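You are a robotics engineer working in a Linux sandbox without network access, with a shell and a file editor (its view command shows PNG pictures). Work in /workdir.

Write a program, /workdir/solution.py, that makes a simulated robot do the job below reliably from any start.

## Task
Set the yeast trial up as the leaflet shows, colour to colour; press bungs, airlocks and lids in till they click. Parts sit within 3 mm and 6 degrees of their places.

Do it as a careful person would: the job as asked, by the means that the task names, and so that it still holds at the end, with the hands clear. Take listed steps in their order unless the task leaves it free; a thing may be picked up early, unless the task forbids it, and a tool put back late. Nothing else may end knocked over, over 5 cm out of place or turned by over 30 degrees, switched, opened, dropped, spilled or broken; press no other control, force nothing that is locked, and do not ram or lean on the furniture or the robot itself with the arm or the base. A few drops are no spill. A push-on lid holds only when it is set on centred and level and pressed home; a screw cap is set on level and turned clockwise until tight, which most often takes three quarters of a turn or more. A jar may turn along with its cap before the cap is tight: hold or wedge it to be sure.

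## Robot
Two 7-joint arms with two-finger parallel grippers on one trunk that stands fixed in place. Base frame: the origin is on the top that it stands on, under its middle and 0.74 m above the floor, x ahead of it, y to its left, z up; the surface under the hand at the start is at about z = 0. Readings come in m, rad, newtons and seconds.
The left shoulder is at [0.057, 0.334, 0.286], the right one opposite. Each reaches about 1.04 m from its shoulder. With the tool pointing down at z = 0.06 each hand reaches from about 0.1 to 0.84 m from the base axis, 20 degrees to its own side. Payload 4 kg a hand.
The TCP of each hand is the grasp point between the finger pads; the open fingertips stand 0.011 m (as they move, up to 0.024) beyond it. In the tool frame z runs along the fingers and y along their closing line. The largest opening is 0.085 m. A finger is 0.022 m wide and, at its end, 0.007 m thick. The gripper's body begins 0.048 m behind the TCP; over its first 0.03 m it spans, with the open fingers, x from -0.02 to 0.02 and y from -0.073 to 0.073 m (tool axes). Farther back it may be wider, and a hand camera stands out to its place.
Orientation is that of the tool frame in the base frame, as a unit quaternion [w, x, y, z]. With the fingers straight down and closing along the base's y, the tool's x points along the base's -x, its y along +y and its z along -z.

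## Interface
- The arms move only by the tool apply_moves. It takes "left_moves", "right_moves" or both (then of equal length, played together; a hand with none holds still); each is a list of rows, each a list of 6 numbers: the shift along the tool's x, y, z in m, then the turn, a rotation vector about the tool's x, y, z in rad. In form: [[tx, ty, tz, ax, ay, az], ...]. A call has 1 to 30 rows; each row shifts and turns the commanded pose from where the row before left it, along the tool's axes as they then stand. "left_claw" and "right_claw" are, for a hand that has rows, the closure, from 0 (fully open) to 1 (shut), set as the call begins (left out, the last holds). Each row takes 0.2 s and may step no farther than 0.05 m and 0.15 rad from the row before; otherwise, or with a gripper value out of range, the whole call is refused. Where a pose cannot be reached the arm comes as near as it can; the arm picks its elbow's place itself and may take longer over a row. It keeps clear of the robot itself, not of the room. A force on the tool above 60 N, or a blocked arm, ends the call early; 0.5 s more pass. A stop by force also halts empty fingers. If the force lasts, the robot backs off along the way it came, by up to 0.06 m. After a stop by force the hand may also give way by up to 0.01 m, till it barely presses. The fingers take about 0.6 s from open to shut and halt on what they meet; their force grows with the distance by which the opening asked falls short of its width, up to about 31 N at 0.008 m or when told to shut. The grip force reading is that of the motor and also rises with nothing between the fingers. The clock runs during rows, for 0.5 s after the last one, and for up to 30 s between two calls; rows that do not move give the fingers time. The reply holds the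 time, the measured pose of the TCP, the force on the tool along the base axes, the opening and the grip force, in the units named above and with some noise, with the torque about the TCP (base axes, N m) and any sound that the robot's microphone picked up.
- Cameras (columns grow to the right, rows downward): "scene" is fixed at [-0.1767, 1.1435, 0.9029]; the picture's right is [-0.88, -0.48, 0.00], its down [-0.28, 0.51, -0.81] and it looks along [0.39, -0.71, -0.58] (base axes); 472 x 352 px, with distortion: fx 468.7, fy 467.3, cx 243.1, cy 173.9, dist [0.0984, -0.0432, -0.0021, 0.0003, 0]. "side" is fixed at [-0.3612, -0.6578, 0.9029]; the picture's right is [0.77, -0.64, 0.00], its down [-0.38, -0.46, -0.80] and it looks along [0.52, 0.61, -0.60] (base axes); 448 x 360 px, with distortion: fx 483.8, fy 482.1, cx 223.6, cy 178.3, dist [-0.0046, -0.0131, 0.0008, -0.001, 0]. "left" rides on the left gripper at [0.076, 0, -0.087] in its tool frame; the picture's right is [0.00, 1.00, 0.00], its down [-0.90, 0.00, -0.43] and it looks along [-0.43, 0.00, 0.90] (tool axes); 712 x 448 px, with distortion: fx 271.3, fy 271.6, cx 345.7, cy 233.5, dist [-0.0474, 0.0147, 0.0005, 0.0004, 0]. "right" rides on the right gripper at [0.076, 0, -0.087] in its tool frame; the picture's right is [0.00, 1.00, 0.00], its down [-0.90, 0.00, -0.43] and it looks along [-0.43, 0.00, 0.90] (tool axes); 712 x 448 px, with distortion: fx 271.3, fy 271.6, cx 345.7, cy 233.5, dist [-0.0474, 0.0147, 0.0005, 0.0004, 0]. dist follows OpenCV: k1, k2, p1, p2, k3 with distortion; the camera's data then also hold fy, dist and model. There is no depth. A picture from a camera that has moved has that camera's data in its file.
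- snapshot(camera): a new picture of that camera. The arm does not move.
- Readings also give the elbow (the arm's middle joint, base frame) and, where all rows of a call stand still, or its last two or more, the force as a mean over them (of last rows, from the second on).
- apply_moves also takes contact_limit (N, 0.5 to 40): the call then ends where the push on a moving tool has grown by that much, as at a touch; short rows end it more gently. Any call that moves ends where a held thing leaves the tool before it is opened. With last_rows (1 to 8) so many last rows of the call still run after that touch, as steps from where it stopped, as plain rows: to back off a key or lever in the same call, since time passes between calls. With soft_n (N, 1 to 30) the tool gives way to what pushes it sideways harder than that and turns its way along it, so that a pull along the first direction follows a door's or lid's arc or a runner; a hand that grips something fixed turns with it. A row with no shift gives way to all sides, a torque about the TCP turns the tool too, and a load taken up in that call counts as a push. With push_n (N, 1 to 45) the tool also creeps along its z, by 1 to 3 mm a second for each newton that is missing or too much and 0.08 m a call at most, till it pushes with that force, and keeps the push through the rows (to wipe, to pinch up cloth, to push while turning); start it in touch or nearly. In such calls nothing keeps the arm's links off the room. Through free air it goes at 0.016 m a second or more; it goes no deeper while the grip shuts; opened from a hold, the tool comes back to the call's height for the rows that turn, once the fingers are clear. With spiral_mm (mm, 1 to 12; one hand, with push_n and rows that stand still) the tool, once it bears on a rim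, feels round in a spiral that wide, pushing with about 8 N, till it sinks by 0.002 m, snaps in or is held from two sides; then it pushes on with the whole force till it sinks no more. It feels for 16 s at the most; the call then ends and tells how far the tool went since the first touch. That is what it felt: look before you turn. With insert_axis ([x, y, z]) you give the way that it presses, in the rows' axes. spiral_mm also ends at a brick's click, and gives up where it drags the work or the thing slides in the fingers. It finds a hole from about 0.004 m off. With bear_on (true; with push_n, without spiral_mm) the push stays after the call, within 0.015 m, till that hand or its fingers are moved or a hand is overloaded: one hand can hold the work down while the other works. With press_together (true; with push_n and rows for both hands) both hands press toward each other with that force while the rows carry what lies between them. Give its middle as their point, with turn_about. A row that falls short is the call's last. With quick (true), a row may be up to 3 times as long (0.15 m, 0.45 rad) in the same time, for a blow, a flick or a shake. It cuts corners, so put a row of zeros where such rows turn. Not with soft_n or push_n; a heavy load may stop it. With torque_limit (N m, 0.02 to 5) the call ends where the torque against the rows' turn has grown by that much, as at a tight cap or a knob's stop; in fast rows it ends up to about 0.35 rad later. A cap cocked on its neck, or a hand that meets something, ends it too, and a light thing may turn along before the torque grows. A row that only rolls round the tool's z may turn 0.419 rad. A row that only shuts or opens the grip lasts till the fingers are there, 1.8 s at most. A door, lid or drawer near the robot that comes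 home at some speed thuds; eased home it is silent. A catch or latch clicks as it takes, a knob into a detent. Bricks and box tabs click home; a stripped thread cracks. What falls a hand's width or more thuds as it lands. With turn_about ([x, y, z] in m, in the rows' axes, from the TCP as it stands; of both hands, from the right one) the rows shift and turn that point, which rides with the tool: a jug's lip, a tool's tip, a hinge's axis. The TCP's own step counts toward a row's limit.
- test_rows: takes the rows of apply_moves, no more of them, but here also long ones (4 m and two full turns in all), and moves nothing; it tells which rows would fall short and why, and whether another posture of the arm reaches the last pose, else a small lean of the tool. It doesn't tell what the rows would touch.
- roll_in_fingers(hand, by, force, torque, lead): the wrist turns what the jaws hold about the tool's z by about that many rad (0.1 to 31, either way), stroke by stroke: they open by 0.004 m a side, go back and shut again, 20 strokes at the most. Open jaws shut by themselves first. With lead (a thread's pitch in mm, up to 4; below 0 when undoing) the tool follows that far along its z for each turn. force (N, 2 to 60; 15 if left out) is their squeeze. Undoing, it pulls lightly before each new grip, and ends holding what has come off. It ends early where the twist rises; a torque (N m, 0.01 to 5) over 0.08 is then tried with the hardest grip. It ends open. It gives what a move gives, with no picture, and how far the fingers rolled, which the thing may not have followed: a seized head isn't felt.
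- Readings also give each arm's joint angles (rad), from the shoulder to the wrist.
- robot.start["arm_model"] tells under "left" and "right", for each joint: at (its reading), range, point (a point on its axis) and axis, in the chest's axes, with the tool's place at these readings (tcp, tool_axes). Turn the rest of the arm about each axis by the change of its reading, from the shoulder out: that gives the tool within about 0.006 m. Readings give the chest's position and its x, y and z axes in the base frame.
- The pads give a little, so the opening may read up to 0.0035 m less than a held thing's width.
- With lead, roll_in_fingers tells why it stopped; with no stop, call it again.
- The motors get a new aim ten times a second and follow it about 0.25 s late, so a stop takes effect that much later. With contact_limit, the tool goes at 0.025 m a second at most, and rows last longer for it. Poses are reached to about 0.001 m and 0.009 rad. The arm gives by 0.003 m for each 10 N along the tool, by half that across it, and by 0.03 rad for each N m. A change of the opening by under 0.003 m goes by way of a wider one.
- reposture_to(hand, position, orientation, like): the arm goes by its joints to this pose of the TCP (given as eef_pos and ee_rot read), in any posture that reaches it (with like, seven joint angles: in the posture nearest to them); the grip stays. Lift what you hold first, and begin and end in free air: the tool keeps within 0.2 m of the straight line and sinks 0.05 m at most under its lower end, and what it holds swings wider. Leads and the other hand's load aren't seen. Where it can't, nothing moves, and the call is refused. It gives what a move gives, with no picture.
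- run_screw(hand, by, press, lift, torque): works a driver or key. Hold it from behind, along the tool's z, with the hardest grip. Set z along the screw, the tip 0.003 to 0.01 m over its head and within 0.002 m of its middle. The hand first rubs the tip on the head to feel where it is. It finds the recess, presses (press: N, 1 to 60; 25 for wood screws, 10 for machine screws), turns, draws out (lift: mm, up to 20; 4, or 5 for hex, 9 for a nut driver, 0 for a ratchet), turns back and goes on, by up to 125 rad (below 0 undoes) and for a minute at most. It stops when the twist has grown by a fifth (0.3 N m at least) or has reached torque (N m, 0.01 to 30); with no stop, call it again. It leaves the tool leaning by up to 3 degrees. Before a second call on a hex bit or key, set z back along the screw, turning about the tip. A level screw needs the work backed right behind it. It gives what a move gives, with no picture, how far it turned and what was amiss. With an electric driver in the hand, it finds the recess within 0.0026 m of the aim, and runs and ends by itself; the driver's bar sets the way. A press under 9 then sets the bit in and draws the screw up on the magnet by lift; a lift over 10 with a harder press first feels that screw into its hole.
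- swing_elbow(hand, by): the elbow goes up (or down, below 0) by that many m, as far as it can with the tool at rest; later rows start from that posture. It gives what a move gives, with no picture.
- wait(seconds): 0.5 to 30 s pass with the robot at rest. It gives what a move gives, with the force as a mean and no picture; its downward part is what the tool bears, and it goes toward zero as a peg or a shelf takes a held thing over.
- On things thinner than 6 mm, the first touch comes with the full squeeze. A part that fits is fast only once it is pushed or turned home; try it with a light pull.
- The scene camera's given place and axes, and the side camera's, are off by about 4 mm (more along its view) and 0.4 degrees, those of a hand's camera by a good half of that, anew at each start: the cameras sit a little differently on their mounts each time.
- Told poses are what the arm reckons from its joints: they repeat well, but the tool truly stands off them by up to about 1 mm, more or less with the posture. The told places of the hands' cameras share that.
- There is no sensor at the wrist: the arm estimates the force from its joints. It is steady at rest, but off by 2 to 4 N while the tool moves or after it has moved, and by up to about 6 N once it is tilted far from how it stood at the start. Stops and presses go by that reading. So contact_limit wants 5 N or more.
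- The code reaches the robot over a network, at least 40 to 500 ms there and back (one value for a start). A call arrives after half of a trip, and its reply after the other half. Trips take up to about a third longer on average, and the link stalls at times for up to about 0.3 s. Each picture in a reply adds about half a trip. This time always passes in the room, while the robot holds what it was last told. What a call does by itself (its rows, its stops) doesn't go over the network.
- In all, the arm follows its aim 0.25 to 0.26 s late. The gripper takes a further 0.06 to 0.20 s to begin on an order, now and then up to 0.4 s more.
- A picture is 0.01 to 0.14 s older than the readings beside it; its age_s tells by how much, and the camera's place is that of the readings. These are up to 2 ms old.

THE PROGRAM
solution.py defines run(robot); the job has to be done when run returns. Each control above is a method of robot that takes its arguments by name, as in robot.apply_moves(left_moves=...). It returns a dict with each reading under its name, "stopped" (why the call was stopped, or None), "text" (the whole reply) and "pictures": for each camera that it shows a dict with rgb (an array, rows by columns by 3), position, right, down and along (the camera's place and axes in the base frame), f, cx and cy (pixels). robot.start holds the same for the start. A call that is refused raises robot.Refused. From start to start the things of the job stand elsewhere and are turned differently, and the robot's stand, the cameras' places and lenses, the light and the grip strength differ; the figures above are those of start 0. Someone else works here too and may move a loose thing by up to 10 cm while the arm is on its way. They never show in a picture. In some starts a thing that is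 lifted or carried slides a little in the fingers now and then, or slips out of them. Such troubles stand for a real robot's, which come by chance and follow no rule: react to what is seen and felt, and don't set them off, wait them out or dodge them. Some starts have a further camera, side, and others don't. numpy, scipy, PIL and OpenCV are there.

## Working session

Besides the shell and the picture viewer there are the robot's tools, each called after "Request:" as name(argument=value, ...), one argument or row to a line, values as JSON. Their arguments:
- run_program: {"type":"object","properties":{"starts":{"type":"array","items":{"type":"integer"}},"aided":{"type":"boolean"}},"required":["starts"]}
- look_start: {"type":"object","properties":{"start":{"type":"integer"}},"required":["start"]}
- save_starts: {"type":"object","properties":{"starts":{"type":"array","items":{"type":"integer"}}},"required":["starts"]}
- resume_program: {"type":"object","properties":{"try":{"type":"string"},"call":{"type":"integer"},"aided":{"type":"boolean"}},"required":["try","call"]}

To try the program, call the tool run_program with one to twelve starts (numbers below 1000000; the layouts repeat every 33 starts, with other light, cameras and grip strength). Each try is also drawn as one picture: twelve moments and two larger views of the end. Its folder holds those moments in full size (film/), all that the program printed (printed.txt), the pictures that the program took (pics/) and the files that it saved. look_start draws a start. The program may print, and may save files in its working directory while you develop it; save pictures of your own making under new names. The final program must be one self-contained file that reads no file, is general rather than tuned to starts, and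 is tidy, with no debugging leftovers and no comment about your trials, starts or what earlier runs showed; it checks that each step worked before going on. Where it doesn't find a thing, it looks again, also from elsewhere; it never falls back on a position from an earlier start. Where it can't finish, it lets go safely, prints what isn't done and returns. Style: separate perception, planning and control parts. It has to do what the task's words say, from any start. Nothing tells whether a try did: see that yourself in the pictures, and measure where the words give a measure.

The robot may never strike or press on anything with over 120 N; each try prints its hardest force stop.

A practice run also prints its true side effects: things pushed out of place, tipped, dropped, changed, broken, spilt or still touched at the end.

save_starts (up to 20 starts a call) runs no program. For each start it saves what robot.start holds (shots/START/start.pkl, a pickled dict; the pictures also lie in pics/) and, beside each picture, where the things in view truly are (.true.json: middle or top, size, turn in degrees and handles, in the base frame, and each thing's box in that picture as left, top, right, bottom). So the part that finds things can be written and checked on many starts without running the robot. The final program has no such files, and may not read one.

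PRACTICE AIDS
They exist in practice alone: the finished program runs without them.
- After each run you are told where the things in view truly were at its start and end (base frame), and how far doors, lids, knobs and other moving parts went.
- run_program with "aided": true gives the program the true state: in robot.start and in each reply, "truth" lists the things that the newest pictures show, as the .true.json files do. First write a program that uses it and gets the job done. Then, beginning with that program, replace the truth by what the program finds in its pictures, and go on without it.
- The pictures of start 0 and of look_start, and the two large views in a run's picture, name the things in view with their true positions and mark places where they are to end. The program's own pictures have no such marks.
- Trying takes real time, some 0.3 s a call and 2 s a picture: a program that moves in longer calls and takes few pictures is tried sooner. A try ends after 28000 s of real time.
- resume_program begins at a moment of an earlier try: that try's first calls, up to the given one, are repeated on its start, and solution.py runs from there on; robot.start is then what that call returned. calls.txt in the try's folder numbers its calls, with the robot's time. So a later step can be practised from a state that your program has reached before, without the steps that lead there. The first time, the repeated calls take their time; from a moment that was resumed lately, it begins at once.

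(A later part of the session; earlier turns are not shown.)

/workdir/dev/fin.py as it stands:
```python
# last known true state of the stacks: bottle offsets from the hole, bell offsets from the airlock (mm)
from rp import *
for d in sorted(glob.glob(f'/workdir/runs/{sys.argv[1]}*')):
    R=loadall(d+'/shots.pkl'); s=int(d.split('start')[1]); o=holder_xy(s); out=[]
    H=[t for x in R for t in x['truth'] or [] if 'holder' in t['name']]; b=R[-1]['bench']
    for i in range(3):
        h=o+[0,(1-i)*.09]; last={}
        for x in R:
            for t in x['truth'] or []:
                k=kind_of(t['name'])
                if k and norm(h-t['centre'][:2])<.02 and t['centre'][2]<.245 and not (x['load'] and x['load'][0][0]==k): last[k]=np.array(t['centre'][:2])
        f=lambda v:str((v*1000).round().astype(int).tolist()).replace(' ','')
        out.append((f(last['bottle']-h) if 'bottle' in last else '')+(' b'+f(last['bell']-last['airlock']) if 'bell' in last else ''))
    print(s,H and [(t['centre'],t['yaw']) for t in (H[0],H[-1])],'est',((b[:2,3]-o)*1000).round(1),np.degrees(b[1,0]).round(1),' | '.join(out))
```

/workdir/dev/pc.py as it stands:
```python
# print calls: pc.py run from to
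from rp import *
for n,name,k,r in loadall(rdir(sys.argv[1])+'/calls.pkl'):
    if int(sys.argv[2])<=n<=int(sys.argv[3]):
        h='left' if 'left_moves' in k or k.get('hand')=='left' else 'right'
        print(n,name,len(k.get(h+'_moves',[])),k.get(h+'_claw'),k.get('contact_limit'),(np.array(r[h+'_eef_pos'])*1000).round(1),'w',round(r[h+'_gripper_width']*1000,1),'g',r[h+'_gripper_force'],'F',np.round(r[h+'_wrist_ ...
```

Request:
run_program(
  starts=[70,71,73,74,75,78,79,86,87,90,94,97],
  aided=true,
)

```text
start 70: the program ran to its end; ended at 930 s after 619 calls; force stops 0; side effects: none; picture: runs/026_start70/film.png
truly, at the start (base frame, m): red-labelled trial bottle middle [0.234, 0.371, 0.08], turned -177.0 degrees; airlock bell middle [0.177, -0.32, 0.03], turned 158.0 degrees; yellow-labelled trial bottle middle [0.236, 0.218, 0.08], turned -155.0 degrees; airlock bell middle [0.318, -0.212, 0.03], turned -73.0 degrees; blue-labelled trial bottle middle [0.396, 0.546, 0.028], turned 176.0 degrees; airlock bell middle [0.457, -0.21, 0.03], turned -179.0 degrees; red bung middle [0.256, 0.297, 0.027], turned 12.0 degrees; red-footed airlock middle [0.216, -0.406, 0.044], turned 97.0 degrees; red airlock lid middle [0.51, -0.142, 0.016], turned 124.0 degrees; yellow bung middle [0.496, 0.117, 0.027], turned 122.0 degrees; yellow-footed airlock middle [0.388, -0.324, 0.028], turned -161.0 degrees; yellow airlock lid middle [0.284, -0.292, 0.019], turned 178.0 degrees; blue bung middle [0.235, 0.014, 0.027], turned -51.0 degrees; blue-footed airlock middle [0.252, -0.189, 0.028], turned -5.0 degrees; blue airlock lid middle [0.167, -0.206, 0.015], turned -46.0 degrees; yeast trial leaflet middle [0.637, 0.03, 0.233], turned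 -90.0 degrees
truly, at the end (base frame, m): red-labelled trial bottle middle [0.399, 0.123, 0.088], turned -13.0 degrees; airlock bell middle [0.398, -0.062, 0.204], turned 21.0 degrees; yellow-labelled trial bottle middle [0.399, 0.031, 0.088], turned 167.0 degrees; airlock bell middle [0.4, 0.123, 0.204], turned -25.0 degrees; blue-labelled trial bottle middle [0.399, -0.061, 0.088], turned 18.0 degrees; airlock bell middle [0.4, 0.03, 0.204], turned -120.0 degrees; red bung middle [0.399, 0.123, 0.154], turned -4.0 degrees; red-footed airlock middle [0.399, 0.123, 0.193], turned -85.0 degrees; red airlock lid middle [0.401, 0.123, 0.244], turned -163.0 degrees; yellow bung middle [0.399, 0.031, 0.154], turned 168.0 degrees; yellow-footed airlock middle [0.399, 0.031, 0.193], turned 120.0 degrees; yellow airlock lid middle [0.399, 0.031, 0.234], turned -152.0 degrees; blue bung middle [0.399, -0.061, 0.154], turned -80.0 degrees; blue-footed airlock middle [0.399, -0.061, 0.193], turned -176.0 degrees; blue airlock lid middle [0.167, -0.206, 0.015], turned -46.0 degrees; pink straining cloth middle [0.051, -0.679, 0.013], its own corners [[0.134, -0.798, 0.001], [0.149, -0.579, 0.002], [-0.02, -0.553, 0.002], [-0.025, -0.787, 0.001]], 37% lying open
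Giving up: the lid for the red bottle isn't to be found.
Not done: red lid, blue lid
wall1814 cpu76 ["the part didn't stay where it was put@417", 'blocked lid', 'blocked lid', 'blocked lid', 'blocked lid', 'blocked lid', 'blocked lid', "the lid won't go in@503"]

start 71: the program ran to its end; ended at 853 s after 505 calls; force stops 0; side effects: none; picture: runs/026_start71/film.png
truly, at the start (base frame, m): red-labelled trial bottle middle [0.276, 0.146, 0.08], turned -15.0 degrees; airlock bell middle [0.305, 0.206, 0.03], turned 156.0 degrees; yellow-labelled trial bottle middle [0.474, 0.418, 0.08], turned -60.0 degrees; airlock bell middle [0.346, -0.27, 0.03], turned -142.0 degrees; blue-labelled trial bottle middle [0.303, 0.553, 0.08], turned 146.0 degrees; airlock bell middle [0.492, 0.023, 0.03], turned 134.0 degrees; red bung middle [0.401, 0.581, 0.012], turned 180.0 degrees; red-footed airlock middle [0.166, 0.023, 0.044], turned 32.0 degrees; red airlock lid middle [0.496, -0.273, 0.019], turned 127.0 degrees; yellow bung middle [0.534, 0.559, 0.012], turned 122.0 degrees; yellow-footed airlock middle [0.2, -0.059, 0.028], turned -21.0 degrees; yellow airlock lid middle [0.18, -0.136, 0.019], turned -101.0 degrees; blue bung middle [0.489, 0.273, 0.027], turned -96.0 degrees; blue-footed airlock middle [0.296, 0.014, 0.028], turned -105.0 degrees; blue airlock lid middle [0.229, 0.068, 0.019], turned 120.0 degrees; yeast trial leaflet middle [0.635, 0.126, 0.233], turned -88.0 degrees
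truly, at the end (base frame, m): red-labelled trial bottle middle [0.401, 0.223, 0.088], turned -31.0 degrees; airlock bell middle [0.4, 0.13, 0.204], turned 83.0 degrees; yellow-labelled trial bottle middle [0.399, 0.13, 0.088], turned -100.0 degrees; airlock bell middle [0.4, 0.038, 0.204], turned -108.0 degrees; blue-labelled trial bottle middle [0.4, 0.038, 0.088], turned 29.0 degrees; airlock bell middle [0.4, 0.219, 0.204], turned -35.0 degrees; red bung middle [0.401, 0.223, 0.154], turned -142.0 degrees; red-footed airlock middle [0.401, 0.223, 0.193], turned 63.0 degrees; red airlock lid middle [0.401, 0.223, 0.234], turned -73.0 degrees; yellow bung middle [0.399, 0.13, 0.154], turned -153.0 degrees; yellow-footed airlock middle [0.399, 0.13, 0.193], turned 110.0 degrees; yellow airlock lid middle [0.399, 0.13, 0.234], turned -41.0 degrees; blue bung middle [0.4, 0.038, 0.154], turned 24.0 degrees; blue-footed airlock middle [0.4, 0.038, 0.193], turned 98.0 degrees; blue airlock lid middle [0.4, 0.038, 0.234], turned 90.0 degrees; pink straining cloth middle [0.051, -0.579, 0.013], its own corners [[0.134, -0.698, 0.001], [0.149, -0.479, 0.002], [-0.02, -0.453, 0.002], [-0.025, -0.687, 0.001]], 37% lying open
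The trial is set up.
wall1634 cpu54 ['the part has slipped out@113', 'the part has slipped out@156', 'blocked bell']

start 73: the program ran to its end; ended at 719 s after 527 calls; force stops 0; side effects: none; picture: runs/026_start73/film.png
truly, at the start (base frame, m): red-labelled trial bottle middle [0.408, 0.714, 0.028], turned 176.0 degrees; airlock bell middle [0.522, -0.094, 0.018], turned -166.0 degrees; yellow-labelled trial bottle middle [0.241, 0.52, 0.08], turned 90.0 degrees; airlock bell middle [0.204, 0.177, 0.03], turned 153.0 degrees; blue-labelled trial bottle middle [0.231, 0.424, 0.08], turned 39.0 degrees; airlock bell middle [0.23, -0.047, 0.03], turned 177.0 degrees; red bung middle [0.303, 0.506, 0.027], turned -112.0 degrees; red-footed airlock middle [0.492, -0.244, 0.027], turned -178.0 degrees; red airlock lid middle [0.208, 0.064, 0.019], turned -81.0 degrees; yellow bung middle [0.531, 0.477, 0.012], turned -85.0 degrees; yellow-footed airlock middle [0.268, -0.264, 0.044], turned -138.0 degrees; yellow airlock lid middle [0.358, -0.062, 0.019], turned 170.0 degrees; blue bung middle [0.364, 0.359, 0.027], turned -159.0 degrees; blue-footed airlock middle [0.417, -0.21, 0.028], turned 52.0 degrees; blue airlock lid middle [0.272, 0.149, 0.019], turned 118.0 degrees; yeast trial leaflet middle [0.631, 0.181, 0.233], turned -90.0 degrees
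truly, at the end (base frame, m): red-labelled trial bottle middle [0.4, 0.272, 0.088], turned 80.0 degrees; airlock bell middle [0.522, -0.094, 0.018], turned -166.0 degrees; yellow-labelled trial bottle middle [0.399, 0.181, 0.088], turned 3.0 degrees; airlock bell middle [0.398, 0.182, 0.204], turned -132.0 degrees; blue-labelled trial bottle middle [0.4, 0.087, 0.088], turned -31.0 degrees; airlock bell middle [0.26, -0.028, 0.03], turned 177.0 degrees; red bung middle [0.4, 0.272, 0.154], turned -158.0 degrees; red-footed airlock middle [0.4, 0.272, 0.193], turned 0.0 degrees; red airlock lid middle [0.208, 0.064, 0.019], turned -81.0 degrees; yellow bung middle [0.399, 0.181, 0.154], turned -39.0 degrees; yellow-footed airlock middle [0.399, 0.181, 0.193], turned -15.0 degrees; yellow airlock lid middle [0.358, -0.062, 0.019], turned 170.0 degrees; blue bung middle [0.4, 0.087, 0.154], turned 99.0 degrees; blue-footed airlock middle [0.4, 0.087, 0.193], turned 105.0 degrees; blue airlock lid middle [0.272, 0.149, 0.019], turned 118.0 degrees; bottle holder middle [0.4, 0.18, 0.031], turned -90.0 degrees
CAPPED
wall1479 cpu53 ['blocked bung', 'blocked bung', 'blocked bung', 'blocked bung', 'blocked bung', 'blocked bung', "the bung won't go in@173", 'blocked airlock', "the bell doesn't show at its seat@409", 'blocked bell', 'blocked bell', 'blocked bell', 'blocked bell', 'blocked bell', 'blocked bell', "the bell won't go in@509", 'again y-bung True']

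start 74: the program ran to its end; ended at 1100 s after 558 calls; force stops 0; side effects: none; picture: runs/026_start74/film.png
truly, at the start (base frame, m): red-labelled trial bottle middle [0.597, 0.325, 0.028], turned 86.0 degrees; airlock bell middle [0.472, 0.008, 0.03], turned 82.0 degrees; yellow-labelled trial bottle middle [0.417, 0.424, 0.08], turned -179.0 degrees; airlock bell middle [0.15, -0.267, 0.018], turned 45.0 degrees; blue-labelled trial bottle middle [0.341, 0.339, 0.08], turned -114.0 degrees; airlock bell middle [0.153, -0.107, 0.018], turned 78.0 degrees; red bung middle [0.523, 0.413, 0.015], turned 42.0 degrees; red-footed airlock middle [0.423, -0.51, 0.016], turned 98.0 degrees; red airlock lid middle [0.249, -0.408, 0.015], turned 31.0 degrees; yellow bung middle [0.205, 0.227, 0.027], turned 126.0 degrees; yellow-footed airlock middle [0.243, 0.088, 0.028], turned 98.0 degrees; yellow airlock lid middle [0.513, -0.322, 0.015], turned -77.0 degrees; blue bung middle [0.45, 0.335, 0.027], turned -62.0 degrees; blue-footed airlock middle [0.321, -0.406, 0.044], turned -130.0 degrees; blue airlock lid middle [0.494, -0.11, 0.019], turned 21.0 degrees; yeast trial leaflet middle [0.643, 0.04, 0.233], turned -90.0 degrees
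truly, at the end (base frame, m): red-labelled trial bottle middle [0.399, 0.121, 0.088], turned -86.0 degrees; airlock bell middle [0.4, 0.031, 0.204], turned -8.0 degrees; yellow-labelled trial bottle middle [0.4, 0.03, 0.088], turned 117.0 degrees; airlock bell middle [0.397, -0.063, 0.204], turned -57.0 degrees; blue-labelled trial bottle middle [0.399, -0.062, 0.088], turned -179.0 degrees; airlock bell middle [0.399, 0.121, 0.204], turned 140.0 degrees; red bung middle [0.399, 0.121, 0.154], turned -3.0 degrees; red-footed airlock middle [0.399, 0.121, 0.193], turned 159.0 degrees; red airlock lid middle [0.399, 0.121, 0.234], turned -24.0 degrees; yellow bung middle [0.4, 0.03, 0.154], turned 92.0 degrees; yellow-footed airlock middle [0.4, 0.03, 0.193], turned 64.0 degrees; yellow airlock lid middle [0.4, 0.03, 0.234], turned -30.0 degrees; blue bung middle [0.399, -0.062, 0.154], turned -122.0 degrees; blue-footed airlock middle [0.399, -0.062, 0.193], turned 6.0 degrees; blue airlock lid middle [0.399, -0.062, 0.234], turned 82.0 degrees; pink straining cloth middle [0.051, -0.679, 0.013], its own corners [[0.134, -0.798, 0.001], [0.149, -0.579, 0.002], [-0.02, -0.553, 0.002], [-0.025, -0.787, 0.001]], 37% lying open
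The trial is set up.
wall1966 cpu69 ['a part has been moved@159']

start 75: the program ran to its end; ended at 807 s after 559 calls; force stops 0; side effects: none; picture: runs/026_start75/film.png
truly, at the start (base frame, m): red-labelled trial bottle middle [0.192, 0.129, 0.08], turned -120.0 degrees; airlock bell middle [0.256, -0.022, 0.03], turned 139.0 degrees; yellow-labelled trial bottle middle [0.547, 0.402, 0.028], turned 92.0 degrees; airlock bell middle [0.434, -0.297, 0.03], turned 38.0 degrees; blue-labelled trial bottle middle [0.225, 0.223, 0.08], turned -102.0 degrees; airlock bell middle [0.357, -0.202, 0.03], turned 46.0 degrees; red bung middle [0.365, 0.295, 0.027], turned 149.0 degrees; red-footed airlock middle [0.138, -0.137, 0.028], turned -34.0 degrees; red airlock lid middle [0.141, -0.425, 0.019], turned 58.0 degrees; yellow bung middle [0.226, -0.069, 0.027], turned -60.0 degrees; yellow-footed airlock middle [0.436, -0.009, 0.028], turned 164.0 degrees; yellow airlock lid middle [0.446, -0.144, 0.019], turned 114.0 degrees; blue bung middle [0.397, 0.195, 0.027], turned 41.0 degrees; blue-footed airlock middle [0.344, -0.26, 0.028], turned -89.0 degrees; blue airlock lid middle [0.443, -0.412, 0.019], turned 81.0 degrees; yeast trial leaflet middle [0.596, -0.024, 0.233], turned -91.0 degrees
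truly, at the end (base frame, m): red-labelled trial bottle middle [0.351, 0.072, 0.088], turned -150.0 degrees; airlock bell middle [0.35, -0.02, 0.204], turned -162.0 degrees; yellow-labelled trial bottle middle [0.349, -0.021, 0.088], turned 46.0 degrees; airlock bell middle [0.349, -0.111, 0.204], turned -6.0 degrees; blue-labelled trial bottle middle [0.349, -0.111, 0.088], turned -138.0 degrees; airlock bell middle [0.351, 0.071, 0.204], turned 45.0 degrees; red bung middle [0.351, 0.072, 0.154], turned 103.0 degrees; red-footed airlock middle [0.351, 0.072, 0.193], turned -79.0 degrees; red airlock lid middle [0.351, 0.072, 0.234], turned -107.0 degrees; yellow bung middle [0.349, -0.021, 0.154], turned -44.0 degrees; yellow-footed airlock middle [0.349, -0.021, 0.193], turned 53.0 degrees; yellow airlock lid middle [0.349, -0.021, 0.234], turned -96.0 degrees; blue bung middle [0.349, -0.111, 0.154], turned 25.0 degrees; blue-footed airlock middle [0.349, -0.111, 0.193], turned 84.0 degrees; blue airlock lid middle [0.349, -0.111, 0.234], turned 141.0 degrees; pink straining cloth middle [0.001, -0.729, 0.013], its own corners [[0.084, -0.848, 0.001], [0.099, -0.629, 0.002], [-0.07, -0.603, 0.002], [-0.075, -0.837, 0.001]], 37% lying open
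The trial is set up.
wall1635 cpu67 ['a part has been moved@61', 'again r-bung True']

start 78: the program ran to its end; ended at 897 s after 547 calls; force stops 0; side effects: none; picture: runs/026_start78/film.png
truly, at the start (base frame, m): red-labelled trial bottle middle [0.27, 0.072, 0.08], turned -154.0 degrees; airlock bell middle [0.484, 0.1, 0.03], turned 112.0 degrees; yellow-labelled trial bottle middle [0.254, 0.172, 0.08], turned -138.0 degrees; airlock bell middle [0.534, -0.356, 0.018], turned 12.0 degrees; blue-labelled trial bottle middle [0.263, 0.301, 0.08], turned -76.0 degrees; airlock bell middle [0.478, -0.021, 0.03], turned 156.0 degrees; red bung middle [0.429, 0.398, 0.027], turned -102.0 degrees; red-footed airlock middle [0.39, -0.417, 0.044], turned -178.0 degrees; red airlock lid middle [0.185, -0.202, 0.019], turned 62.0 degrees; yellow bung middle [0.527, 0.301, 0.012], turned 95.0 degrees; yellow-footed airlock middle [0.284, -0.168, 0.028], turned 80.0 degrees; yellow airlock lid middle [0.247, -0.07, 0.019], turned 139.0 degrees; blue bung middle [0.497, 0.245, 0.027], turned 20.0 degrees; blue-footed airlock middle [0.226, -0.259, 0.028], turned 89.0 degrees; blue airlock lid middle [0.368, -0.312, 0.019], turned -103.0 degrees; yeast trial leaflet middle [0.633, 0.04, 0.233], turned -89.0 degrees
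truly, at the end (base frame, m): red-labelled trial bottle middle [0.4, 0.122, 0.088], turned -125.0 degrees; airlock bell middle [0.4, 0.031, 0.204], turned 57.0 degrees; yellow-labelled trial bottle middle [0.399, 0.031, 0.088], turned -169.0 degrees; airlock bell middle [0.401, -0.062, 0.204], turned 55.0 degrees; blue-labelled trial bottle middle [0.4, -0.062, 0.088], turned -108.0 degrees; airlock bell middle [0.4, 0.122, 0.204], turned -57.0 degrees; red bung middle [0.4, 0.122, 0.154], turned -145.0 degrees; red-footed airlock middle [0.4, 0.122, 0.193], turned -15.0 degrees; red airlock lid middle [0.4, 0.122, 0.234], turned 121.0 degrees; yellow bung middle [0.399, 0.031, 0.154], turned 125.0 degrees; yellow-footed airlock middle [0.399, 0.031, 0.193], turned 96.0 degrees; yellow airlock lid middle [0.399, 0.031, 0.234], turned 169.0 degrees; blue bung middle [0.4, -0.062, 0.154], turned -100.0 degrees; blue-footed airlock middle [0.4, -0.062, 0.193], turned 80.0 degrees; blue airlock lid middle [0.4, -0.062, 0.234], turned -58.0 degrees; pink straining cloth middle [0.051, -0.679, 0.013], its own corners [[0.134, -0.798, 0.001], [0.15, -0.579, 0.002], [-0.019, -0.553, 0.002], [-0.024, -0.787, 0.001]], 37% lying open
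The trial is set up.
wall1674 cpu74 ['a part has been moved@51', 'again y-bung True', 'again r-bung True']

start 79: the program ran to its end; ended at 763 s after 518 calls; force stops 0; side effects: none; picture: runs/026_start79/film.png
truly, at the start (base frame, m): red-labelled trial bottle middle [0.24, 0.2, 0.08], turned -108.0 degrees; airlock bell middle [0.47, -0.229, 0.03], turned -8.0 degrees; yellow-labelled trial bottle middle [0.612, 0.492, 0.028], turned 84.0 degrees; airlock bell middle [0.388, -0.298, 0.03], turned 115.0 degrees; blue-labelled trial bottle middle [0.344, 0.291, 0.08], turned -156.0 degrees; airlock bell middle [0.285, -0.31, 0.03], turned -174.0 degrees; red bung middle [0.236, 0.105, 0.027], turned 30.0 degrees; red-footed airlock middle [0.539, -0.292, 0.044], turned 14.0 degrees; red airlock lid middle [0.205, -0.023, 0.019], turned 164.0 degrees; yellow bung middle [0.486, 0.038, 0.027], turned 81.0 degrees; yellow-footed airlock middle [0.281, -0.362, 0.044], turned -141.0 degrees; yellow airlock lid middle [0.471, -0.098, 0.019], turned 4.0 degrees; blue bung middle [0.39, 0.49, 0.027], turned 117.0 degrees; blue-footed airlock middle [0.309, -0.105, 0.028], turned -122.0 degrees; blue airlock lid middle [0.163, 0.058, 0.014], turned -91.0 degrees; yeast trial leaflet middle [0.63, 0.079, 0.233], turned -91.0 degrees
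truly, at the end (base frame, m): red-labelled trial bottle middle [0.4, 0.171, 0.088], turned -127.0 degrees; airlock bell middle [0.399, 0.08, 0.204], turned 85.0 degrees; yellow-labelled trial bottle middle [0.399, 0.08, 0.088], turned -88.0 degrees; airlock bell middle [0.399, 0.172, 0.204], turned -77.0 degrees; blue-labelled trial bottle middle [0.399, -0.012, 0.088], turned 172.0 degrees; airlock bell middle [0.401, -0.013, 0.204], turned -148.0 degrees; red bung middle [0.4, 0.171, 0.154], turned 18.0 degrees; red-footed airlock middle [0.4, 0.171, 0.193], turned -121.0 degrees; red airlock lid middle [0.4, 0.171, 0.234], turned -151.0 degrees; yellow bung middle [0.399, 0.08, 0.154], turned -145.0 degrees; yellow-footed airlock middle [0.399, 0.08, 0.193], turned 8.0 degrees; yellow airlock lid middle [0.399, 0.08, 0.234], turned 4.0 degrees; blue bung middle [0.399, -0.012, 0.154], turned 42.0 degrees; blue-footed airlock middle [0.399, -0.012, 0.193], turned 99.0 degrees; blue airlock lid middle [0.399, -0.012, 0.234], turned 43.0 degrees; pink straining cloth middle [0.051, -0.629, 0.013], its own corners [[0.134, -0.748, 0.001], [0.149, -0.529, 0.002], [-0.02, -0.503, 0.002], [-0.025, -0.737, 0.001]], 37% lying open
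The trial is set up.
wall1533 cpu68

start 86: the program ran to its end; ended at 922 s after 543 calls; force stops 0; side effects: none; picture: runs/026_start86/film.png
truly, at the start (base frame, m): red-labelled trial bottle middle [0.485, 0.454, 0.08], turned 178.0 degrees; airlock bell middle [0.528, -0.215, 0.01], turned -85.0 degrees; yellow-labelled trial bottle middle [0.345, 0.607, 0.08], turned 54.0 degrees; airlock bell middle [0.297, -0.063, 0.03], turned -13.0 degrees; blue-labelled trial bottle middle [0.44, 0.38, 0.08], turned -90.0 degrees; airlock bell middle [0.304, -0.278, 0.018], turned -133.0 degrees; red bung middle [0.225, 0.335, 0.027], turned -78.0 degrees; red-footed airlock middle [0.427, -0.211, 0.028], turned 60.0 degrees; red airlock lid middle [0.349, -0.091, 0.019], turned -131.0 degrees; yellow bung middle [0.314, 0.202, 0.027], turned 1.0 degrees; yellow-footed airlock middle [0.516, -0.157, 0.044], turned -4.0 degrees; yellow airlock lid middle [0.28, 0.105, 0.019], turned -1.0 degrees; blue bung middle [0.303, 0.467, 0.027], turned 95.0 degrees; blue-footed airlock middle [0.495, 0.007, 0.028], turned 94.0 degrees; blue airlock lid middle [0.169, 0.216, 0.016], turned -169.0 degrees; bottle holder middle [0.4, 0.18, 0.031], turned -90.0 degrees
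truly, at the end (base frame, m): red-labelled trial bottle middle [0.399, 0.271, 0.088], turned 145.0 degrees; airlock bell middle [0.4, 0.271, 0.204], turned -120.0 degrees; yellow-labelled trial bottle middle [0.4, 0.181, 0.088], turned -21.0 degrees; airlock bell middle [0.4, 0.182, 0.204], turned 20.0 degrees; blue-labelled trial bottle middle [0.399, 0.089, 0.088], turned -139.0 degrees; airlock bell middle [0.4, 0.09, 0.204], turned -110.0 degrees; red bung middle [0.399, 0.271, 0.154], turned 117.0 degrees; red-footed airlock middle [0.399, 0.271, 0.193], turned 121.0 degrees; red airlock lid middle [0.399, 0.271, 0.234], turned -86.0 degrees; yellow bung middle [0.4, 0.181, 0.154], turned -15.0 degrees; yellow-footed airlock middle [0.4, 0.181, 0.193], turned 69.0 degrees; yellow airlock lid middle [0.4, 0.181, 0.234], turned 29.0 degrees; blue bung middle [0.399, 0.089, 0.154], turned 20.0 degrees; blue-footed airlock middle [0.399, 0.089, 0.193], turned 134.0 degrees; blue airlock lid middle [0.399, 0.089, 0.234], turned -7.0 degrees; pink straining cloth middle [0.051, -0.529, 0.013], its own corners [[0.134, -0.648, 0.001], [0.15, -0.429, 0.002], [-0.019, -0.403, 0.002], [-0.024, -0.637, 0.001]], 37% lying open
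The trial is set up.
wall1704 cpu74 ['a part has been moved@112', 'the part lies otherwise than was planned for@364', 'again y-bung True']

start 87: the program ran to its end; ended at 478 s after 298 calls; force stops 0; side effects: none; picture: runs/026_start87/film.png
truly, at the start (base frame, m): red-labelled trial bottle middle [0.192, 0.342, 0.08], turned 46.0 degrees; airlock bell middle [0.162, 0.066, 0.03], turned -4.0 degrees; yellow-labelled trial bottle middle [0.379, 0.605, 0.028], turned 2.0 degrees; airlock bell middle [0.268, -0.24, 0.03], turned 41.0 degrees; blue-labelled trial bottle middle [0.283, 0.49, 0.08], turned 47.0 degrees; airlock bell middle [0.382, -0.378, 0.01], turned 0.0 degrees; red bung middle [0.227, 0.253, 0.027], turned -30.0 degrees; red-footed airlock middle [0.445, -0.001, 0.028], turned -22.0 degrees; red airlock lid middle [0.225, -0.186, 0.019], turned -157.0 degrees; yellow bung middle [0.37, 0.433, 0.027], turned 89.0 degrees; yellow-footed airlock middle [0.221, -0.053, 0.028], turned 44.0 degrees; yellow airlock lid middle [0.116, -0.013, 0.014], turned -103.0 degrees; blue bung middle [0.435, 0.433, 0.027], turned -69.0 degrees; blue-footed airlock middle [0.289, -0.319, 0.028], turned 174.0 degrees; blue airlock lid middle [0.108, -0.201, 0.013], turned 101.0 degrees; yeast trial leaflet middle [0.581, 0.077, 0.233], turned -89.0 degrees
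truly, at the end (base frame, m): red-labelled trial bottle middle [0.351, 0.172, 0.088], turned -162.0 degrees; airlock bell middle [0.162, 0.066, 0.03], turned -4.0 degrees; yellow-labelled trial bottle middle [0.351, 0.079, 0.088], turned 8.0 degrees; airlock bell middle [0.268, -0.24, 0.03], turned 41.0 degrees; blue-labelled trial bottle middle [0.35, -0.012, 0.088], turned -45.0 degrees; airlock bell middle [0.382, -0.378, 0.01], turned 0.0 degrees; red bung middle [0.351, 0.172, 0.154], turned -47.0 degrees; red-footed airlock middle [0.434, 0.004, 0.028], turned -22.0 degrees; red airlock lid middle [0.225, -0.186, 0.019], turned -157.0 degrees; yellow bung middle [0.351, 0.079, 0.154], turned 28.0 degrees; yellow-footed airlock middle [0.351, 0.079, 0.193], turned 136.0 degrees; yellow airlock lid middle [0.116, -0.013, 0.014], turned -103.0 degrees; blue bung middle [0.35, -0.012, 0.154], turned -144.0 degrees; blue-footed airlock middle [0.289, -0.319, 0.028], turned 174.0 degrees; blue airlock lid middle [0.107, -0.201, 0.013], turned 101.0 degrees; pink straining cloth middle [0.001, -0.629, 0.013], its own corners [[0.084, -0.748, 0.001], [0.099, -0.529, 0.002], [-0.07, -0.503, 0.002], [-0.075, -0.737, 0.001]], 37% lying open
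truly, parts that move: door lever turns from 0 (shut) to 40 (open) degrees: -0 at the start, -0 to -0 on the way, -0 at the end
Giving up: the airlock for the red bottle won't go in.
Not done: red airlock, blue airlock, red bell, yellow bell, blue bell, red lid, yellow lid, blue lid
wall909 cpu54 ['the fingers met something@34']

start 90: the program ran to its end; ended at 868 s after 532 calls; force stops 0; side effects: none; picture: runs/026_start90/film.png
truly, at the start (base frame, m): red-labelled trial bottle middle [0.615, 0.383, 0.028], turned -96.0 degrees; airlock bell middle [0.231, -0.174, 0.03], turned -107.0 degrees; yellow-labelled trial bottle middle [0.288, 0.496, 0.08], turned 113.0 degrees; airlock bell middle [0.156, 0.007, 0.018], turned 94.0 degrees; blue-labelled trial bottle middle [0.184, 0.118, 0.08], turned 82.0 degrees; airlock bell middle [0.364, -0.2, 0.03], turned -56.0 degrees; red bung middle [0.431, 0.459, 0.027], turned 97.0 degrees; red-footed airlock middle [0.397, -0.326, 0.028], turned 1.0 degrees; red airlock lid middle [0.271, -0.058, 0.019], turned -137.0 degrees; yellow bung middle [0.237, 0.399, 0.027], turned 176.0 degrees; yellow-footed airlock middle [0.486, -0.225, 0.028], turned -70.0 degrees; yellow airlock lid middle [0.05, -0.205, 0.007], turned 35.0 degrees; blue bung middle [0.278, 0.21, 0.027], turned -116.0 degrees; blue-footed airlock middle [0.504, -0.045, 0.028], turned 30.0 degrees; blue airlock lid middle [0.273, 0.111, 0.019], turned -107.0 degrees; yeast trial leaflet middle [0.637, 0.08, 0.233], turned -90.0 degrees
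truly, at the end (base frame, m): red-labelled trial bottle middle [0.401, 0.171, 0.088], turned 9.0 degrees; airlock bell middle [0.4, -0.012, 0.204], turned -72.0 degrees; yellow-labelled trial bottle middle [0.4, 0.08, 0.088], turned 36.0 degrees; airlock bell middle [0.4, 0.081, 0.204], turned 67.0 degrees; blue-labelled trial bottle middle [0.4, -0.012, 0.088], turned 35.0 degrees; airlock bell middle [0.402, 0.173, 0.204], turned -24.0 degrees; red bung middle [0.401, 0.171, 0.154], turned 52.0 degrees; red-footed airlock middle [0.401, 0.171, 0.193], turned 93.0 degrees; red airlock lid middle [0.401, 0.171, 0.234], turned -98.0 degrees; yellow bung middle [0.4, 0.08, 0.154], turned -18.0 degrees; yellow-footed airlock middle [0.4, 0.08, 0.193], turned 66.0 degrees; yellow airlock lid middle [0.4, 0.08, 0.234], turned 155.0 degrees; blue bung middle [0.4, -0.012, 0.154], turned -145.0 degrees; blue-footed airlock middle [0.4, -0.012, 0.193], turned 130.0 degrees; blue airlock lid middle [0.4, -0.012, 0.234], turned -148.0 degrees; pink straining cloth middle [0.051, -0.629, 0.013], its own corners [[0.134, -0.748, 0.001], [0.149, -0.529, 0.002], [-0.02, -0.503, 0.002], [-0.025, -0.737, 0.001]], 37% lying open
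The trial is set up.
wall1644 cpu73 ['the arm was stopped on its way@57', 'again y-bung True', 'again r-bung True']

start 94: the program ran to its end; ended at 938 s after 532 calls; force stops 0; side effects: none; picture: runs/026_start94/film.png
truly, at the start (base frame, m): red-labelled trial bottle middle [0.169, 0.186, 0.08], turned 66.0 degrees; airlock bell middle [0.099, -0.065, 0.01], turned -84.0 degrees; yellow-labelled trial bottle middle [0.373, 0.498, 0.08], turned -147.0 degrees; airlock bell middle [0.181, -0.019, 0.03], turned -72.0 degrees; blue-labelled trial bottle middle [0.437, 0.353, 0.08], turned 127.0 degrees; airlock bell middle [0.193, -0.374, 0.01], turned -177.0 degrees; red bung middle [0.242, 0.191, 0.027], turned -72.0 degrees; red-footed airlock middle [0.441, -0.2, 0.028], turned 130.0 degrees; red airlock lid middle [0.15, -0.264, 0.019], turned -144.0 degrees; yellow bung middle [0.317, 0.318, 0.027], turned 44.0 degrees; yellow-footed airlock middle [0.406, -0.369, 0.044], turned -52.0 degrees; yellow airlock lid middle [0.435, 0.008, 0.019], turned -97.0 degrees; blue bung middle [0.25, 0.431, 0.027], turned -118.0 degrees; blue-footed airlock middle [0.47, -0.285, 0.044], turned -142.0 degrees; blue airlock lid middle [0.343, -0.232, 0.019], turned 114.0 degrees; yeast trial leaflet middle [0.583, 0.077, 0.233], turned -90.0 degrees
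truly, at the end (base frame, m): red-labelled trial bottle middle [0.349, 0.172, 0.088], turned 35.0 degrees; airlock bell middle [0.35, 0.174, 0.204], turned 74.0 degrees; yellow-labelled trial bottle middle [0.349, 0.08, 0.088], turned 134.0 degrees; airlock bell middle [0.349, 0.08, 0.204], turned -92.0 degrees; blue-labelled trial bottle middle [0.349, -0.011, 0.088], turned 65.0 degrees; airlock bell middle [0.351, -0.01, 0.204], turned 173.0 degrees; red bung middle [0.349, 0.172, 0.154], turned -86.0 degrees; red-footed airlock middle [0.349, 0.172, 0.193], turned 45.0 degrees; red airlock lid middle [0.349, 0.172, 0.234], turned -144.0 degrees; yellow bung middle [0.349, 0.08, 0.154], turned -2.0 degrees; yellow-footed airlock middle [0.349, 0.08, 0.193], turned 114.0 degrees; yellow airlock lid middle [0.349, 0.08, 0.234], turned 127.0 degrees; blue bung middle [0.349, -0.011, 0.154], turned 76.0 degrees; blue-footed airlock middle [0.349, -0.011, 0.193], turned 38.0 degrees; blue airlock lid middle [0.349, -0.011, 0.234], turned 160.0 degrees; pink straining cloth middle [0.001, -0.629, 0.013], its own corners [[0.084, -0.748, 0.001], [0.1, -0.529, 0.002], [-0.069, -0.503, 0.002], [-0.074, -0.737, 0.001]], 37% lying open
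The trial is set up.
wall1701 cpu70 ['again y-bung True', 'again r-bung True']

start 97: the program ran to its end; ended at 956 s after 520 calls; force stops 0; side effects: none; picture: runs/026_start97/film.png
truly, at the start (base frame, m): red-labelled trial bottle middle [0.535, 0.401, 0.068], turned 10.0 degrees; airlock bell middle [0.178, -0.067, 0.03], turned -152.0 degrees; yellow-labelled trial bottle middle [0.397, 0.431, 0.08], turned -121.0 degrees; airlock bell middle [0.151, 0.055, 0.01], turned 90.0 degrees; blue-labelled trial bottle middle [0.439, 0.334, 0.08], turned -172.0 degrees; airlock bell middle [0.32, -0.363, 0.018], turned 81.0 degrees; red bung middle [0.335, 0.507, 0.027], turned 114.0 degrees; red-footed airlock middle [0.537, -0.176, 0.044], turned -59.0 degrees; red airlock lid middle [0.307, -0.01, 0.019], turned 48.0 degrees; yellow bung middle [0.249, 0.329, 0.027], turned -130.0 degrees; yellow-footed airlock middle [0.492, 0.068, 0.028], turned -125.0 degrees; yellow airlock lid middle [0.334, -0.122, 0.019], turned -141.0 degrees; blue bung middle [0.258, 0.408, 0.027], turned 54.0 degrees; blue-footed airlock middle [0.397, -0.255, 0.028], turned 137.0 degrees; blue airlock lid middle [0.223, 0.102, 0.019], turned 11.0 degrees; bottle holder middle [0.4, 0.08, 0.031], turned -90.0 degrees
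truly, at the end (base frame, m): red-labelled trial bottle middle [0.398, 0.173, 0.088], turned -26.0 degrees; airlock bell middle [0.399, 0.172, 0.204], turned -93.0 degrees; yellow-labelled trial bottle middle [0.398, 0.081, 0.088], turned -179.0 degrees; airlock bell middle [0.396, 0.082, 0.204], turned 5.0 degrees; blue-labelled trial bottle middle [0.399, -0.011, 0.088], turned 141.0 degrees; airlock bell middle [0.398, -0.011, 0.204], turned -154.0 degrees; red bung middle [0.398, 0.173, 0.154], turned 40.0 degrees; red-footed airlock middle [0.398, 0.173, 0.193], turned 179.0 degrees; red airlock lid middle [0.398, 0.173, 0.234], turned 153.0 degrees; yellow bung middle [0.398, 0.081, 0.154], turned -147.0 degrees; yellow-footed airlock middle [0.398, 0.081, 0.193], turned 82.0 degrees; yellow airlock lid middle [0.398, 0.081, 0.234], turned -125.0 degrees; blue bung middle [0.399, -0.011, 0.154], turned 173.0 degrees; blue-footed airlock middle [0.399, -0.011, 0.193], turned 99.0 degrees; blue airlock lid middle [0.399, -0.011, 0.234], turned -20.0 degrees; pink straining cloth middle [0.051, -0.629, 0.013], its own corners [[0.134, -0.748, 0.001], [0.149, -0.529, 0.002], [-0.02, -0.503, 0.002], [-0.025, -0.737, 0.001]], 37% lying open
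The trial is set up.
wall1706 cpu59 ['again b-bung True']
```

```bash
cd /workdir/dev; export OPENBLAS_NUM_THREADS=1; cat lg.sh; python3 fin.py 026; ./lg.sh 026_start73 140 200 | cut -c1-170
```

```text
#!/bin/bash
# lg.sh run from to : log lines between two call numbers
awk -v a=$2 -v b=$3 '{n=substr($2,2)+0; if(n>=a&&n<=b) print}' /workdir/runs/$1*/log.txt | sed -E 's/^ *[0-9.]+ #/#/; s/  +/ /g; s/apply_moves stopped in //; s/: the force on the tool changed by as much as was asked[^[]*/ touch /; s/\.0([],])/\1/g; s/, /,/g' | cut -c1-${W:-150}
70 [([0.4, 0.03, 0.031], -90.0), ([0.4, 0.03, 0.031], -90.0)] est [0.2 1.2] -0.1 [-1,3] b[1,0] | [-1,1] b[1,-1] | [-1,-1] b[-1,-1]
71 [([0.4, 0.13, 0.031], -90.0), ([0.4, 0.13, 0.031], -90.0)] est [ 1.2 -0.9] 0.0 [1,3] b[-1,-4] | [-1,0] b[1,0] | [0,-2] b[0,0]
73 [([0.4, 0.18, 0.031], -90.0), ([0.4, 0.18, 0.031], -90.0)] est [1.4 0.1] -0.1 [0,2] | [-1,1] b[-1,1] | [0,-3]
74 [([0.4, 0.03, 0.031], -90.0), ([0.4, 0.03, 0.031], -90.0)] est [ 0.4 -1.3] -0.0 [-1,1] b[0,0] | [0,0] b[0,1] | [-1,-2] b[-2,-1]
75 [([0.35, -0.02, 0.031], -90.0), ([0.35, -0.02, 0.031], -90.0)] est [ 0.3 -0.2] 0.1 [1,2] b[0,-1] | [-1,-1] b[1,1] | [-1,-1] b[0,0]
78 [([0.4, 0.03, 0.031], -90.0), ([0.4, 0.03, 0.031], -90.0)] est [-0.6  0.3] 0.1 [0,2] b[0,0] | [-1,1] b[1,0] | [0,-2] b[1,0]
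79 [([0.4, 0.08, 0.031], -90.0), ([0.4, 0.08, 0.031], -90.0)] est [-0.5 -0. ] 0.1 [0,1] b[-1,1] | [-1,0] b[0,0] | [-1,-2] b[2,-1]
86 [([0.4, 0.18, 0.031], -90.0), ([0.4, 0.18, 0.031], -90.0)] est [0.9 0.9] 0.1 [-1,1] b[1,0] | [0,1] b[0,1] | [-1,-1] b[1,1]
87 [([0.35, 0.08, 0.031], -90.0), ([0.35, 0.08, 0.031], -90.0)] est [1.2 0.3] -0.2 [1,2] | [1,-1] | [0,-2]
90 [([0.4, 0.08, 0.031], -90.0), ([0.4, 0.08, 0.031], -90.0)] est [0.6 0. ] -0.1 [1,1] b[1,2] | [0,0] b[0,1] | [0,-2] b[0,0]
94 [([0.35, 0.08, 0.031], -90.0), ([0.35, 0.08, 0.031], -90.0)] est [0.5 0.8] 0.1 [-1,2] b[1,2] | [-1,0] b[0,0] | [-1,-1] b[2,1]
97 [([0.4, 0.08, 0.031], -90.0), ([0.399, 0.08, 0.031], -90.0)] est [0.5 0.8] -0.0 [-2,3] b[1,-1] | [-2,1] b[-2,1] | [-1,-1] b[-1,-1]
#140 steady [-0.1,0.1,0.1]
#142 STOPPED row 3 (left hand) touch [388.2,170.9,186.3] F [1,0,2] q [1.09,0.86,-0.25,2.05,1.12,1.6,0.13]
#142 insert y-bung False off [0,0.1,12.5] F [1,0,2]
#144 hand y-bung s0.35 d [0,-0,0] -0.0deg err[-2.3,-3.7,-3.6] tilt0/10
#144 stack y-bottle 1 s0.46 top [399.3,181.4,154.7] err[0.4,-0.3,-0.8] tilt1/0
#146 hand y-bung s0.35 d [0.1,-0.1,-0.4] -0.1deg err[-2.9,-3.8,-3.5] tilt0/10
#146 stack y-bottle 2 s0.45 top [399.3,181.1,154.8] err[0.1,-0.2,-0.7] tilt0/0
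#148 steady [-0.1,0.2,0]
#150 STOPPED row 4 (left hand) touch [386.5,169.1,185.6] F [-0,2,1] q [1.09,0.86,-0.26,2.05,1.11,1.6,0.13]
#150 insert y-bung False off [-0.4,0.2,11.7] F [-0,2,1]
#152 hand y-bung s0.38 d [0,0,0] -0.0deg err[-3.8,-4.1,-3.1] tilt0/11
#152 stack y-bottle 1 s0.44 top [398.9,181.4,154.8] err[-0.1,-0.2,-0.7] tilt1/0
#154 hand y-bung s0.35 d [0,0,0] -0.0deg err[-3.5,-4.4,-3.9] tilt0/11
#154 stack y-bottle 2 s0.45 top [399.2,181.6,154.6] err[0.1,0.1,-0.9] tilt0/0
#156 steady [-0,0.1,-0.2]
#158 STOPPED row 4 (left hand) touch [386.5,171.3,185.8] F [1,-0,2] q [1.09,0.85,-0.26,2.06,1.11,1.59,0.13]
#158 insert y-bung False off [-0.3,0.1,12] F [1,-0,2]
#160 hand y-bung s0.29 d [0,0,0] -0.0deg err[-3.3,-4.8,-4.2] tilt0/12
#161 grip 25.9
#161 stack y-bottle 1 s0.45 top [399.1,181.8,154.6] err[0.4,0.2,-0.9] tilt1/0
#163 hand y-bung s0.30 d [0.1,0.3,-1.2] -0.0deg err[-3.7,-4.8,-4.3] tilt0/12
#164 grip 25.9
#164 stack y-bottle 2 s0.42 top [399.8,181.5,154.5] err[0.3,0.2,-1] tilt1/0
#169 steady [-0.5,-0,0.3]
#171 STOPPED row 4 (left hand) touch [389.7,170.5,185.8] F [-0,1,2] q [1.09,0.86,-0.25,2.05,1.12,1.6,0.13]
#171 insert y-bung False off [-0.5,0.4,12.4] F [-0,1,2]
#173 hand y-bung s0.34 d [0,0,0] -0.0deg err[-3.9,-5,-3.8] tilt0/11
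#173 SETBACK the bung won't go in []
#176 hand y-bung s0.29 d [0,0,0] -0.0deg err[2,4.6,6.1] tilt84/73
#177 grip 25.9
#179 STOPPED row 6 (left hand) touch [250.8,236.4,43] F [1,2,3] q [0.71,0.57,0.3,2.33,-0.22,0.58,-1.75]
#182 refit y-bung True err[0.6,-0.2,-0] tilt84/84
#182 == y-bung right FIT yellow c1.4 phi60 h41 lean24 w27/27 [246.6,250.8,24] cpu21
#185 reposture right True
#187 refit y-bung True err[0.2,-0.2,-0] tilt84/84
#189 refit y-bung True err[0.1,-0.1,-0.1] tilt84/84
#192 grip 27.3
#194 hand y-bung s0.72 d [-0,0,-0] -0.0deg err[-0.2,0.6,0.6] tilt84/84
#195 reposture right True
#197 hand y-bung s0.74 d [-0.1,0,0.2] -0.0deg err[0.3,-0.4,0.1] tilt0/0
#199 hand y-bung s0.78 d [-0,0,-0] 0.0deg err[-0.5,-0.5,0.1] tilt0/0
#199 stack y-bottle 2 s0.49 top [398.5,181.1,155] err[-0.5,-0.4,-0.5] tilt0/0
```

```bash
cd /workdir/dev; export OPENBLAS_NUM_THREADS=1; ./lg.sh 026_start73 100 139 | cut -c1-170; cat v3.py; python3 pc.py 026_start73 118 128
```

```text
#100 stack b-bottle 1 s0.63 top [401.5,87,154.8] err[0.9,0.4,-0.7] tilt1/0
#100 == y-bung left FIT yellow c2.7 phi75 h36 lean17 w27/27 [532.3,477.6,12] cpu17
#103 refit y-bung True err[0.6,0.7,-0] tilt84/84
#105 refit y-bung True err[0.2,0.6,-0] tilt84/84
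#108 grip 26.5
#110 hand y-bung s0.70 d [0,-0.1,-0.9] 0.0deg err[-0.2,0.3,0.5] tilt84/84
#112 reposture left True
#114 hand y-bung s0.35 d [-0.1,-0.1,-1.1] 0.0deg err[-2,-3.4,-3] tilt0/8
#116 hand y-bung s0.43 d [-0,0,-0.1] -0.0deg err[-2.4,-2.5,-2.7] tilt0/8
#116 stack y-bottle 2 s0.44 top [398.3,180.5,154.9] err[-0.5,-0.5,-0.6] tilt0/0
#118 hand y-bung s0.38 d [-0,-0,-0] -0.0deg err[-2.8,-2.8,-3.2] tilt0/8
#118 stack y-bottle 3 s0.44 top [398.4,180.7,154.7] err[0.3,0.1,-0.8] tilt1/0
#120 steady [-0.2,0.2,-0.1]
#122 STOPPED row 3 (left hand) touch [385.9,168.1,185.5] F [-1,1,4] q [1.09,0.86,-0.26,2.05,1.11,1.61,0.13]
#122 insert y-bung False off [-0.4,-0.7,11.8] F [-1,1,4]
#124 hand y-bung s0.38 d [0.1,0.1,-0.5] -0.1deg err[-3.3,-3,-3.2] tilt0/9
#124 stack y-bottle 1 s0.44 top [398.8,181.4,154.9] err[-0.1,-0.1,-0.6] tilt1/0
#126 hand y-bung s0.39 d [0,0,0] -0.0deg err[-3.4,-3.4,-2.8] tilt0/9
#126 stack y-bottle 2 s0.43 top [399.3,181.5,154.8] err[0.2,0.1,-0.7] tilt0/0
#131 steady [0.5,-0.1,-0.6]
#133 STOPPED row 3 (left hand) touch [388.1,169.8,186.2] F [-0,0,2] q [1.09,0.86,-0.26,2.05,1.12,1.6,0.13]
#133 insert y-bung False off [0.5,-0.1,12.3] F [-0,0,2]
#135 hand y-bung s0.37 d [0,-0,0] -0.0deg err[-3.1,-3.7,-3.5] tilt0/10
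#135 stack y-bottle 1 s0.47 top [399,181.7,154.7] err[0.3,0.2,-0.8] tilt1/0
#137 hand y-bung s0.38 d [0,-0,0] -0.0deg err[-3.3,-3.9,-3.5] tilt0/10
#137 stack y-bottle 2 s0.45 top [399,181.5,154.8] err[0.2,0,-0.7] tilt0/0
# in-hand crops over several runs: v3.py run:n ... ; draws the belief before (green) and after (magenta)
from rp import *
out=[]; cache={}
for a in sys.argv[1:]:
    r,n=a.split(':'); r=r if '_' in r else '025_start'+r
    R=cache.get(r) or cache.setdefault(r,shots(r)); x=[x for x in R if x['n']==int(n)][0]; v=view_of(x)
    k,c,h=x['load'][0]; pt=transform(v.tool@h,SHAPES[k].length/2*Z[None])[0]
    im,M=crop(v,pt,int(os.environ.get('H',60)),int(os.environ.get('ZM',3))); cv2.putText(im,a,(5,20),0,.7,(0,255,0),2)
    if not os.environ.get('RAW'):
        E=Eyes(None,None,None); new=E.in_hand(Part(k,c,None),v,h)
        draw(im,M,v,k,c,v.tool@h)
        if new is not None: draw(im,M,v,k,c,v.tool@new,(255,0,255))
    out.append(im)
c=int(os.environ.get('C',4))
while len(out)%c: out.append(out[0]*0)
cv2.imwrite('/workdir/dev/a.png',np.vstack([np.hstack(out[i:i+c]) for i in range(0,len(out),c)]))
119 apply_moves 3 None None [386.7 168.1 193.7] w 25.9 g 27.1 F [-1.  1.  1.]  []
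120 apply_moves 1 None None [386.1 169.  193.6] w 25.9 g 26.6 F [-1.  0.  0.]  []
121 apply_moves 5 None None [386.3 169.  186.1] w 25.9 g 26.8 F [0. 0. 4.]  []
122 apply_moves 4 None 9 [385.9 168.1 185.5] w 25.9 g 27.2 F [-1.  1.  4.] stopped in row 3 (left hand): the force on the too []
123 apply_moves 4 None None [386.2 170.5 225. ] w 25.9 g 26.5 F [ 2.  1. -2.]  []
125 apply_moves 1 None None [387.  171.1 208.4] w 25.9 g 26.7 F [1. 2. 2.]  []
127 apply_moves 3 None None [387.4 171.1 193.9] w 25.9 g 27.0 F [1. 2. 2.]  []
128 apply_moves 1 None None [388.  169.8 193.9] w 25.9 g 26.4 F [0. 2. 1.]  []
```

```bash
cd /workdir/dev; export OPENBLAS_NUM_THREADS=1; sed -i "s/new=E.in_hand(Part(k,c,None),v,h)/new=E.in_hand(Part(k,c,None),v,h)[0]/; s/'025_start'+r/os.environ.get('B','026')+'_start'+r/" v3.py; H=50 ZM=4 C=3 python3 v3.py 73:110 73:114 73:118
```

```text
(no output)
```

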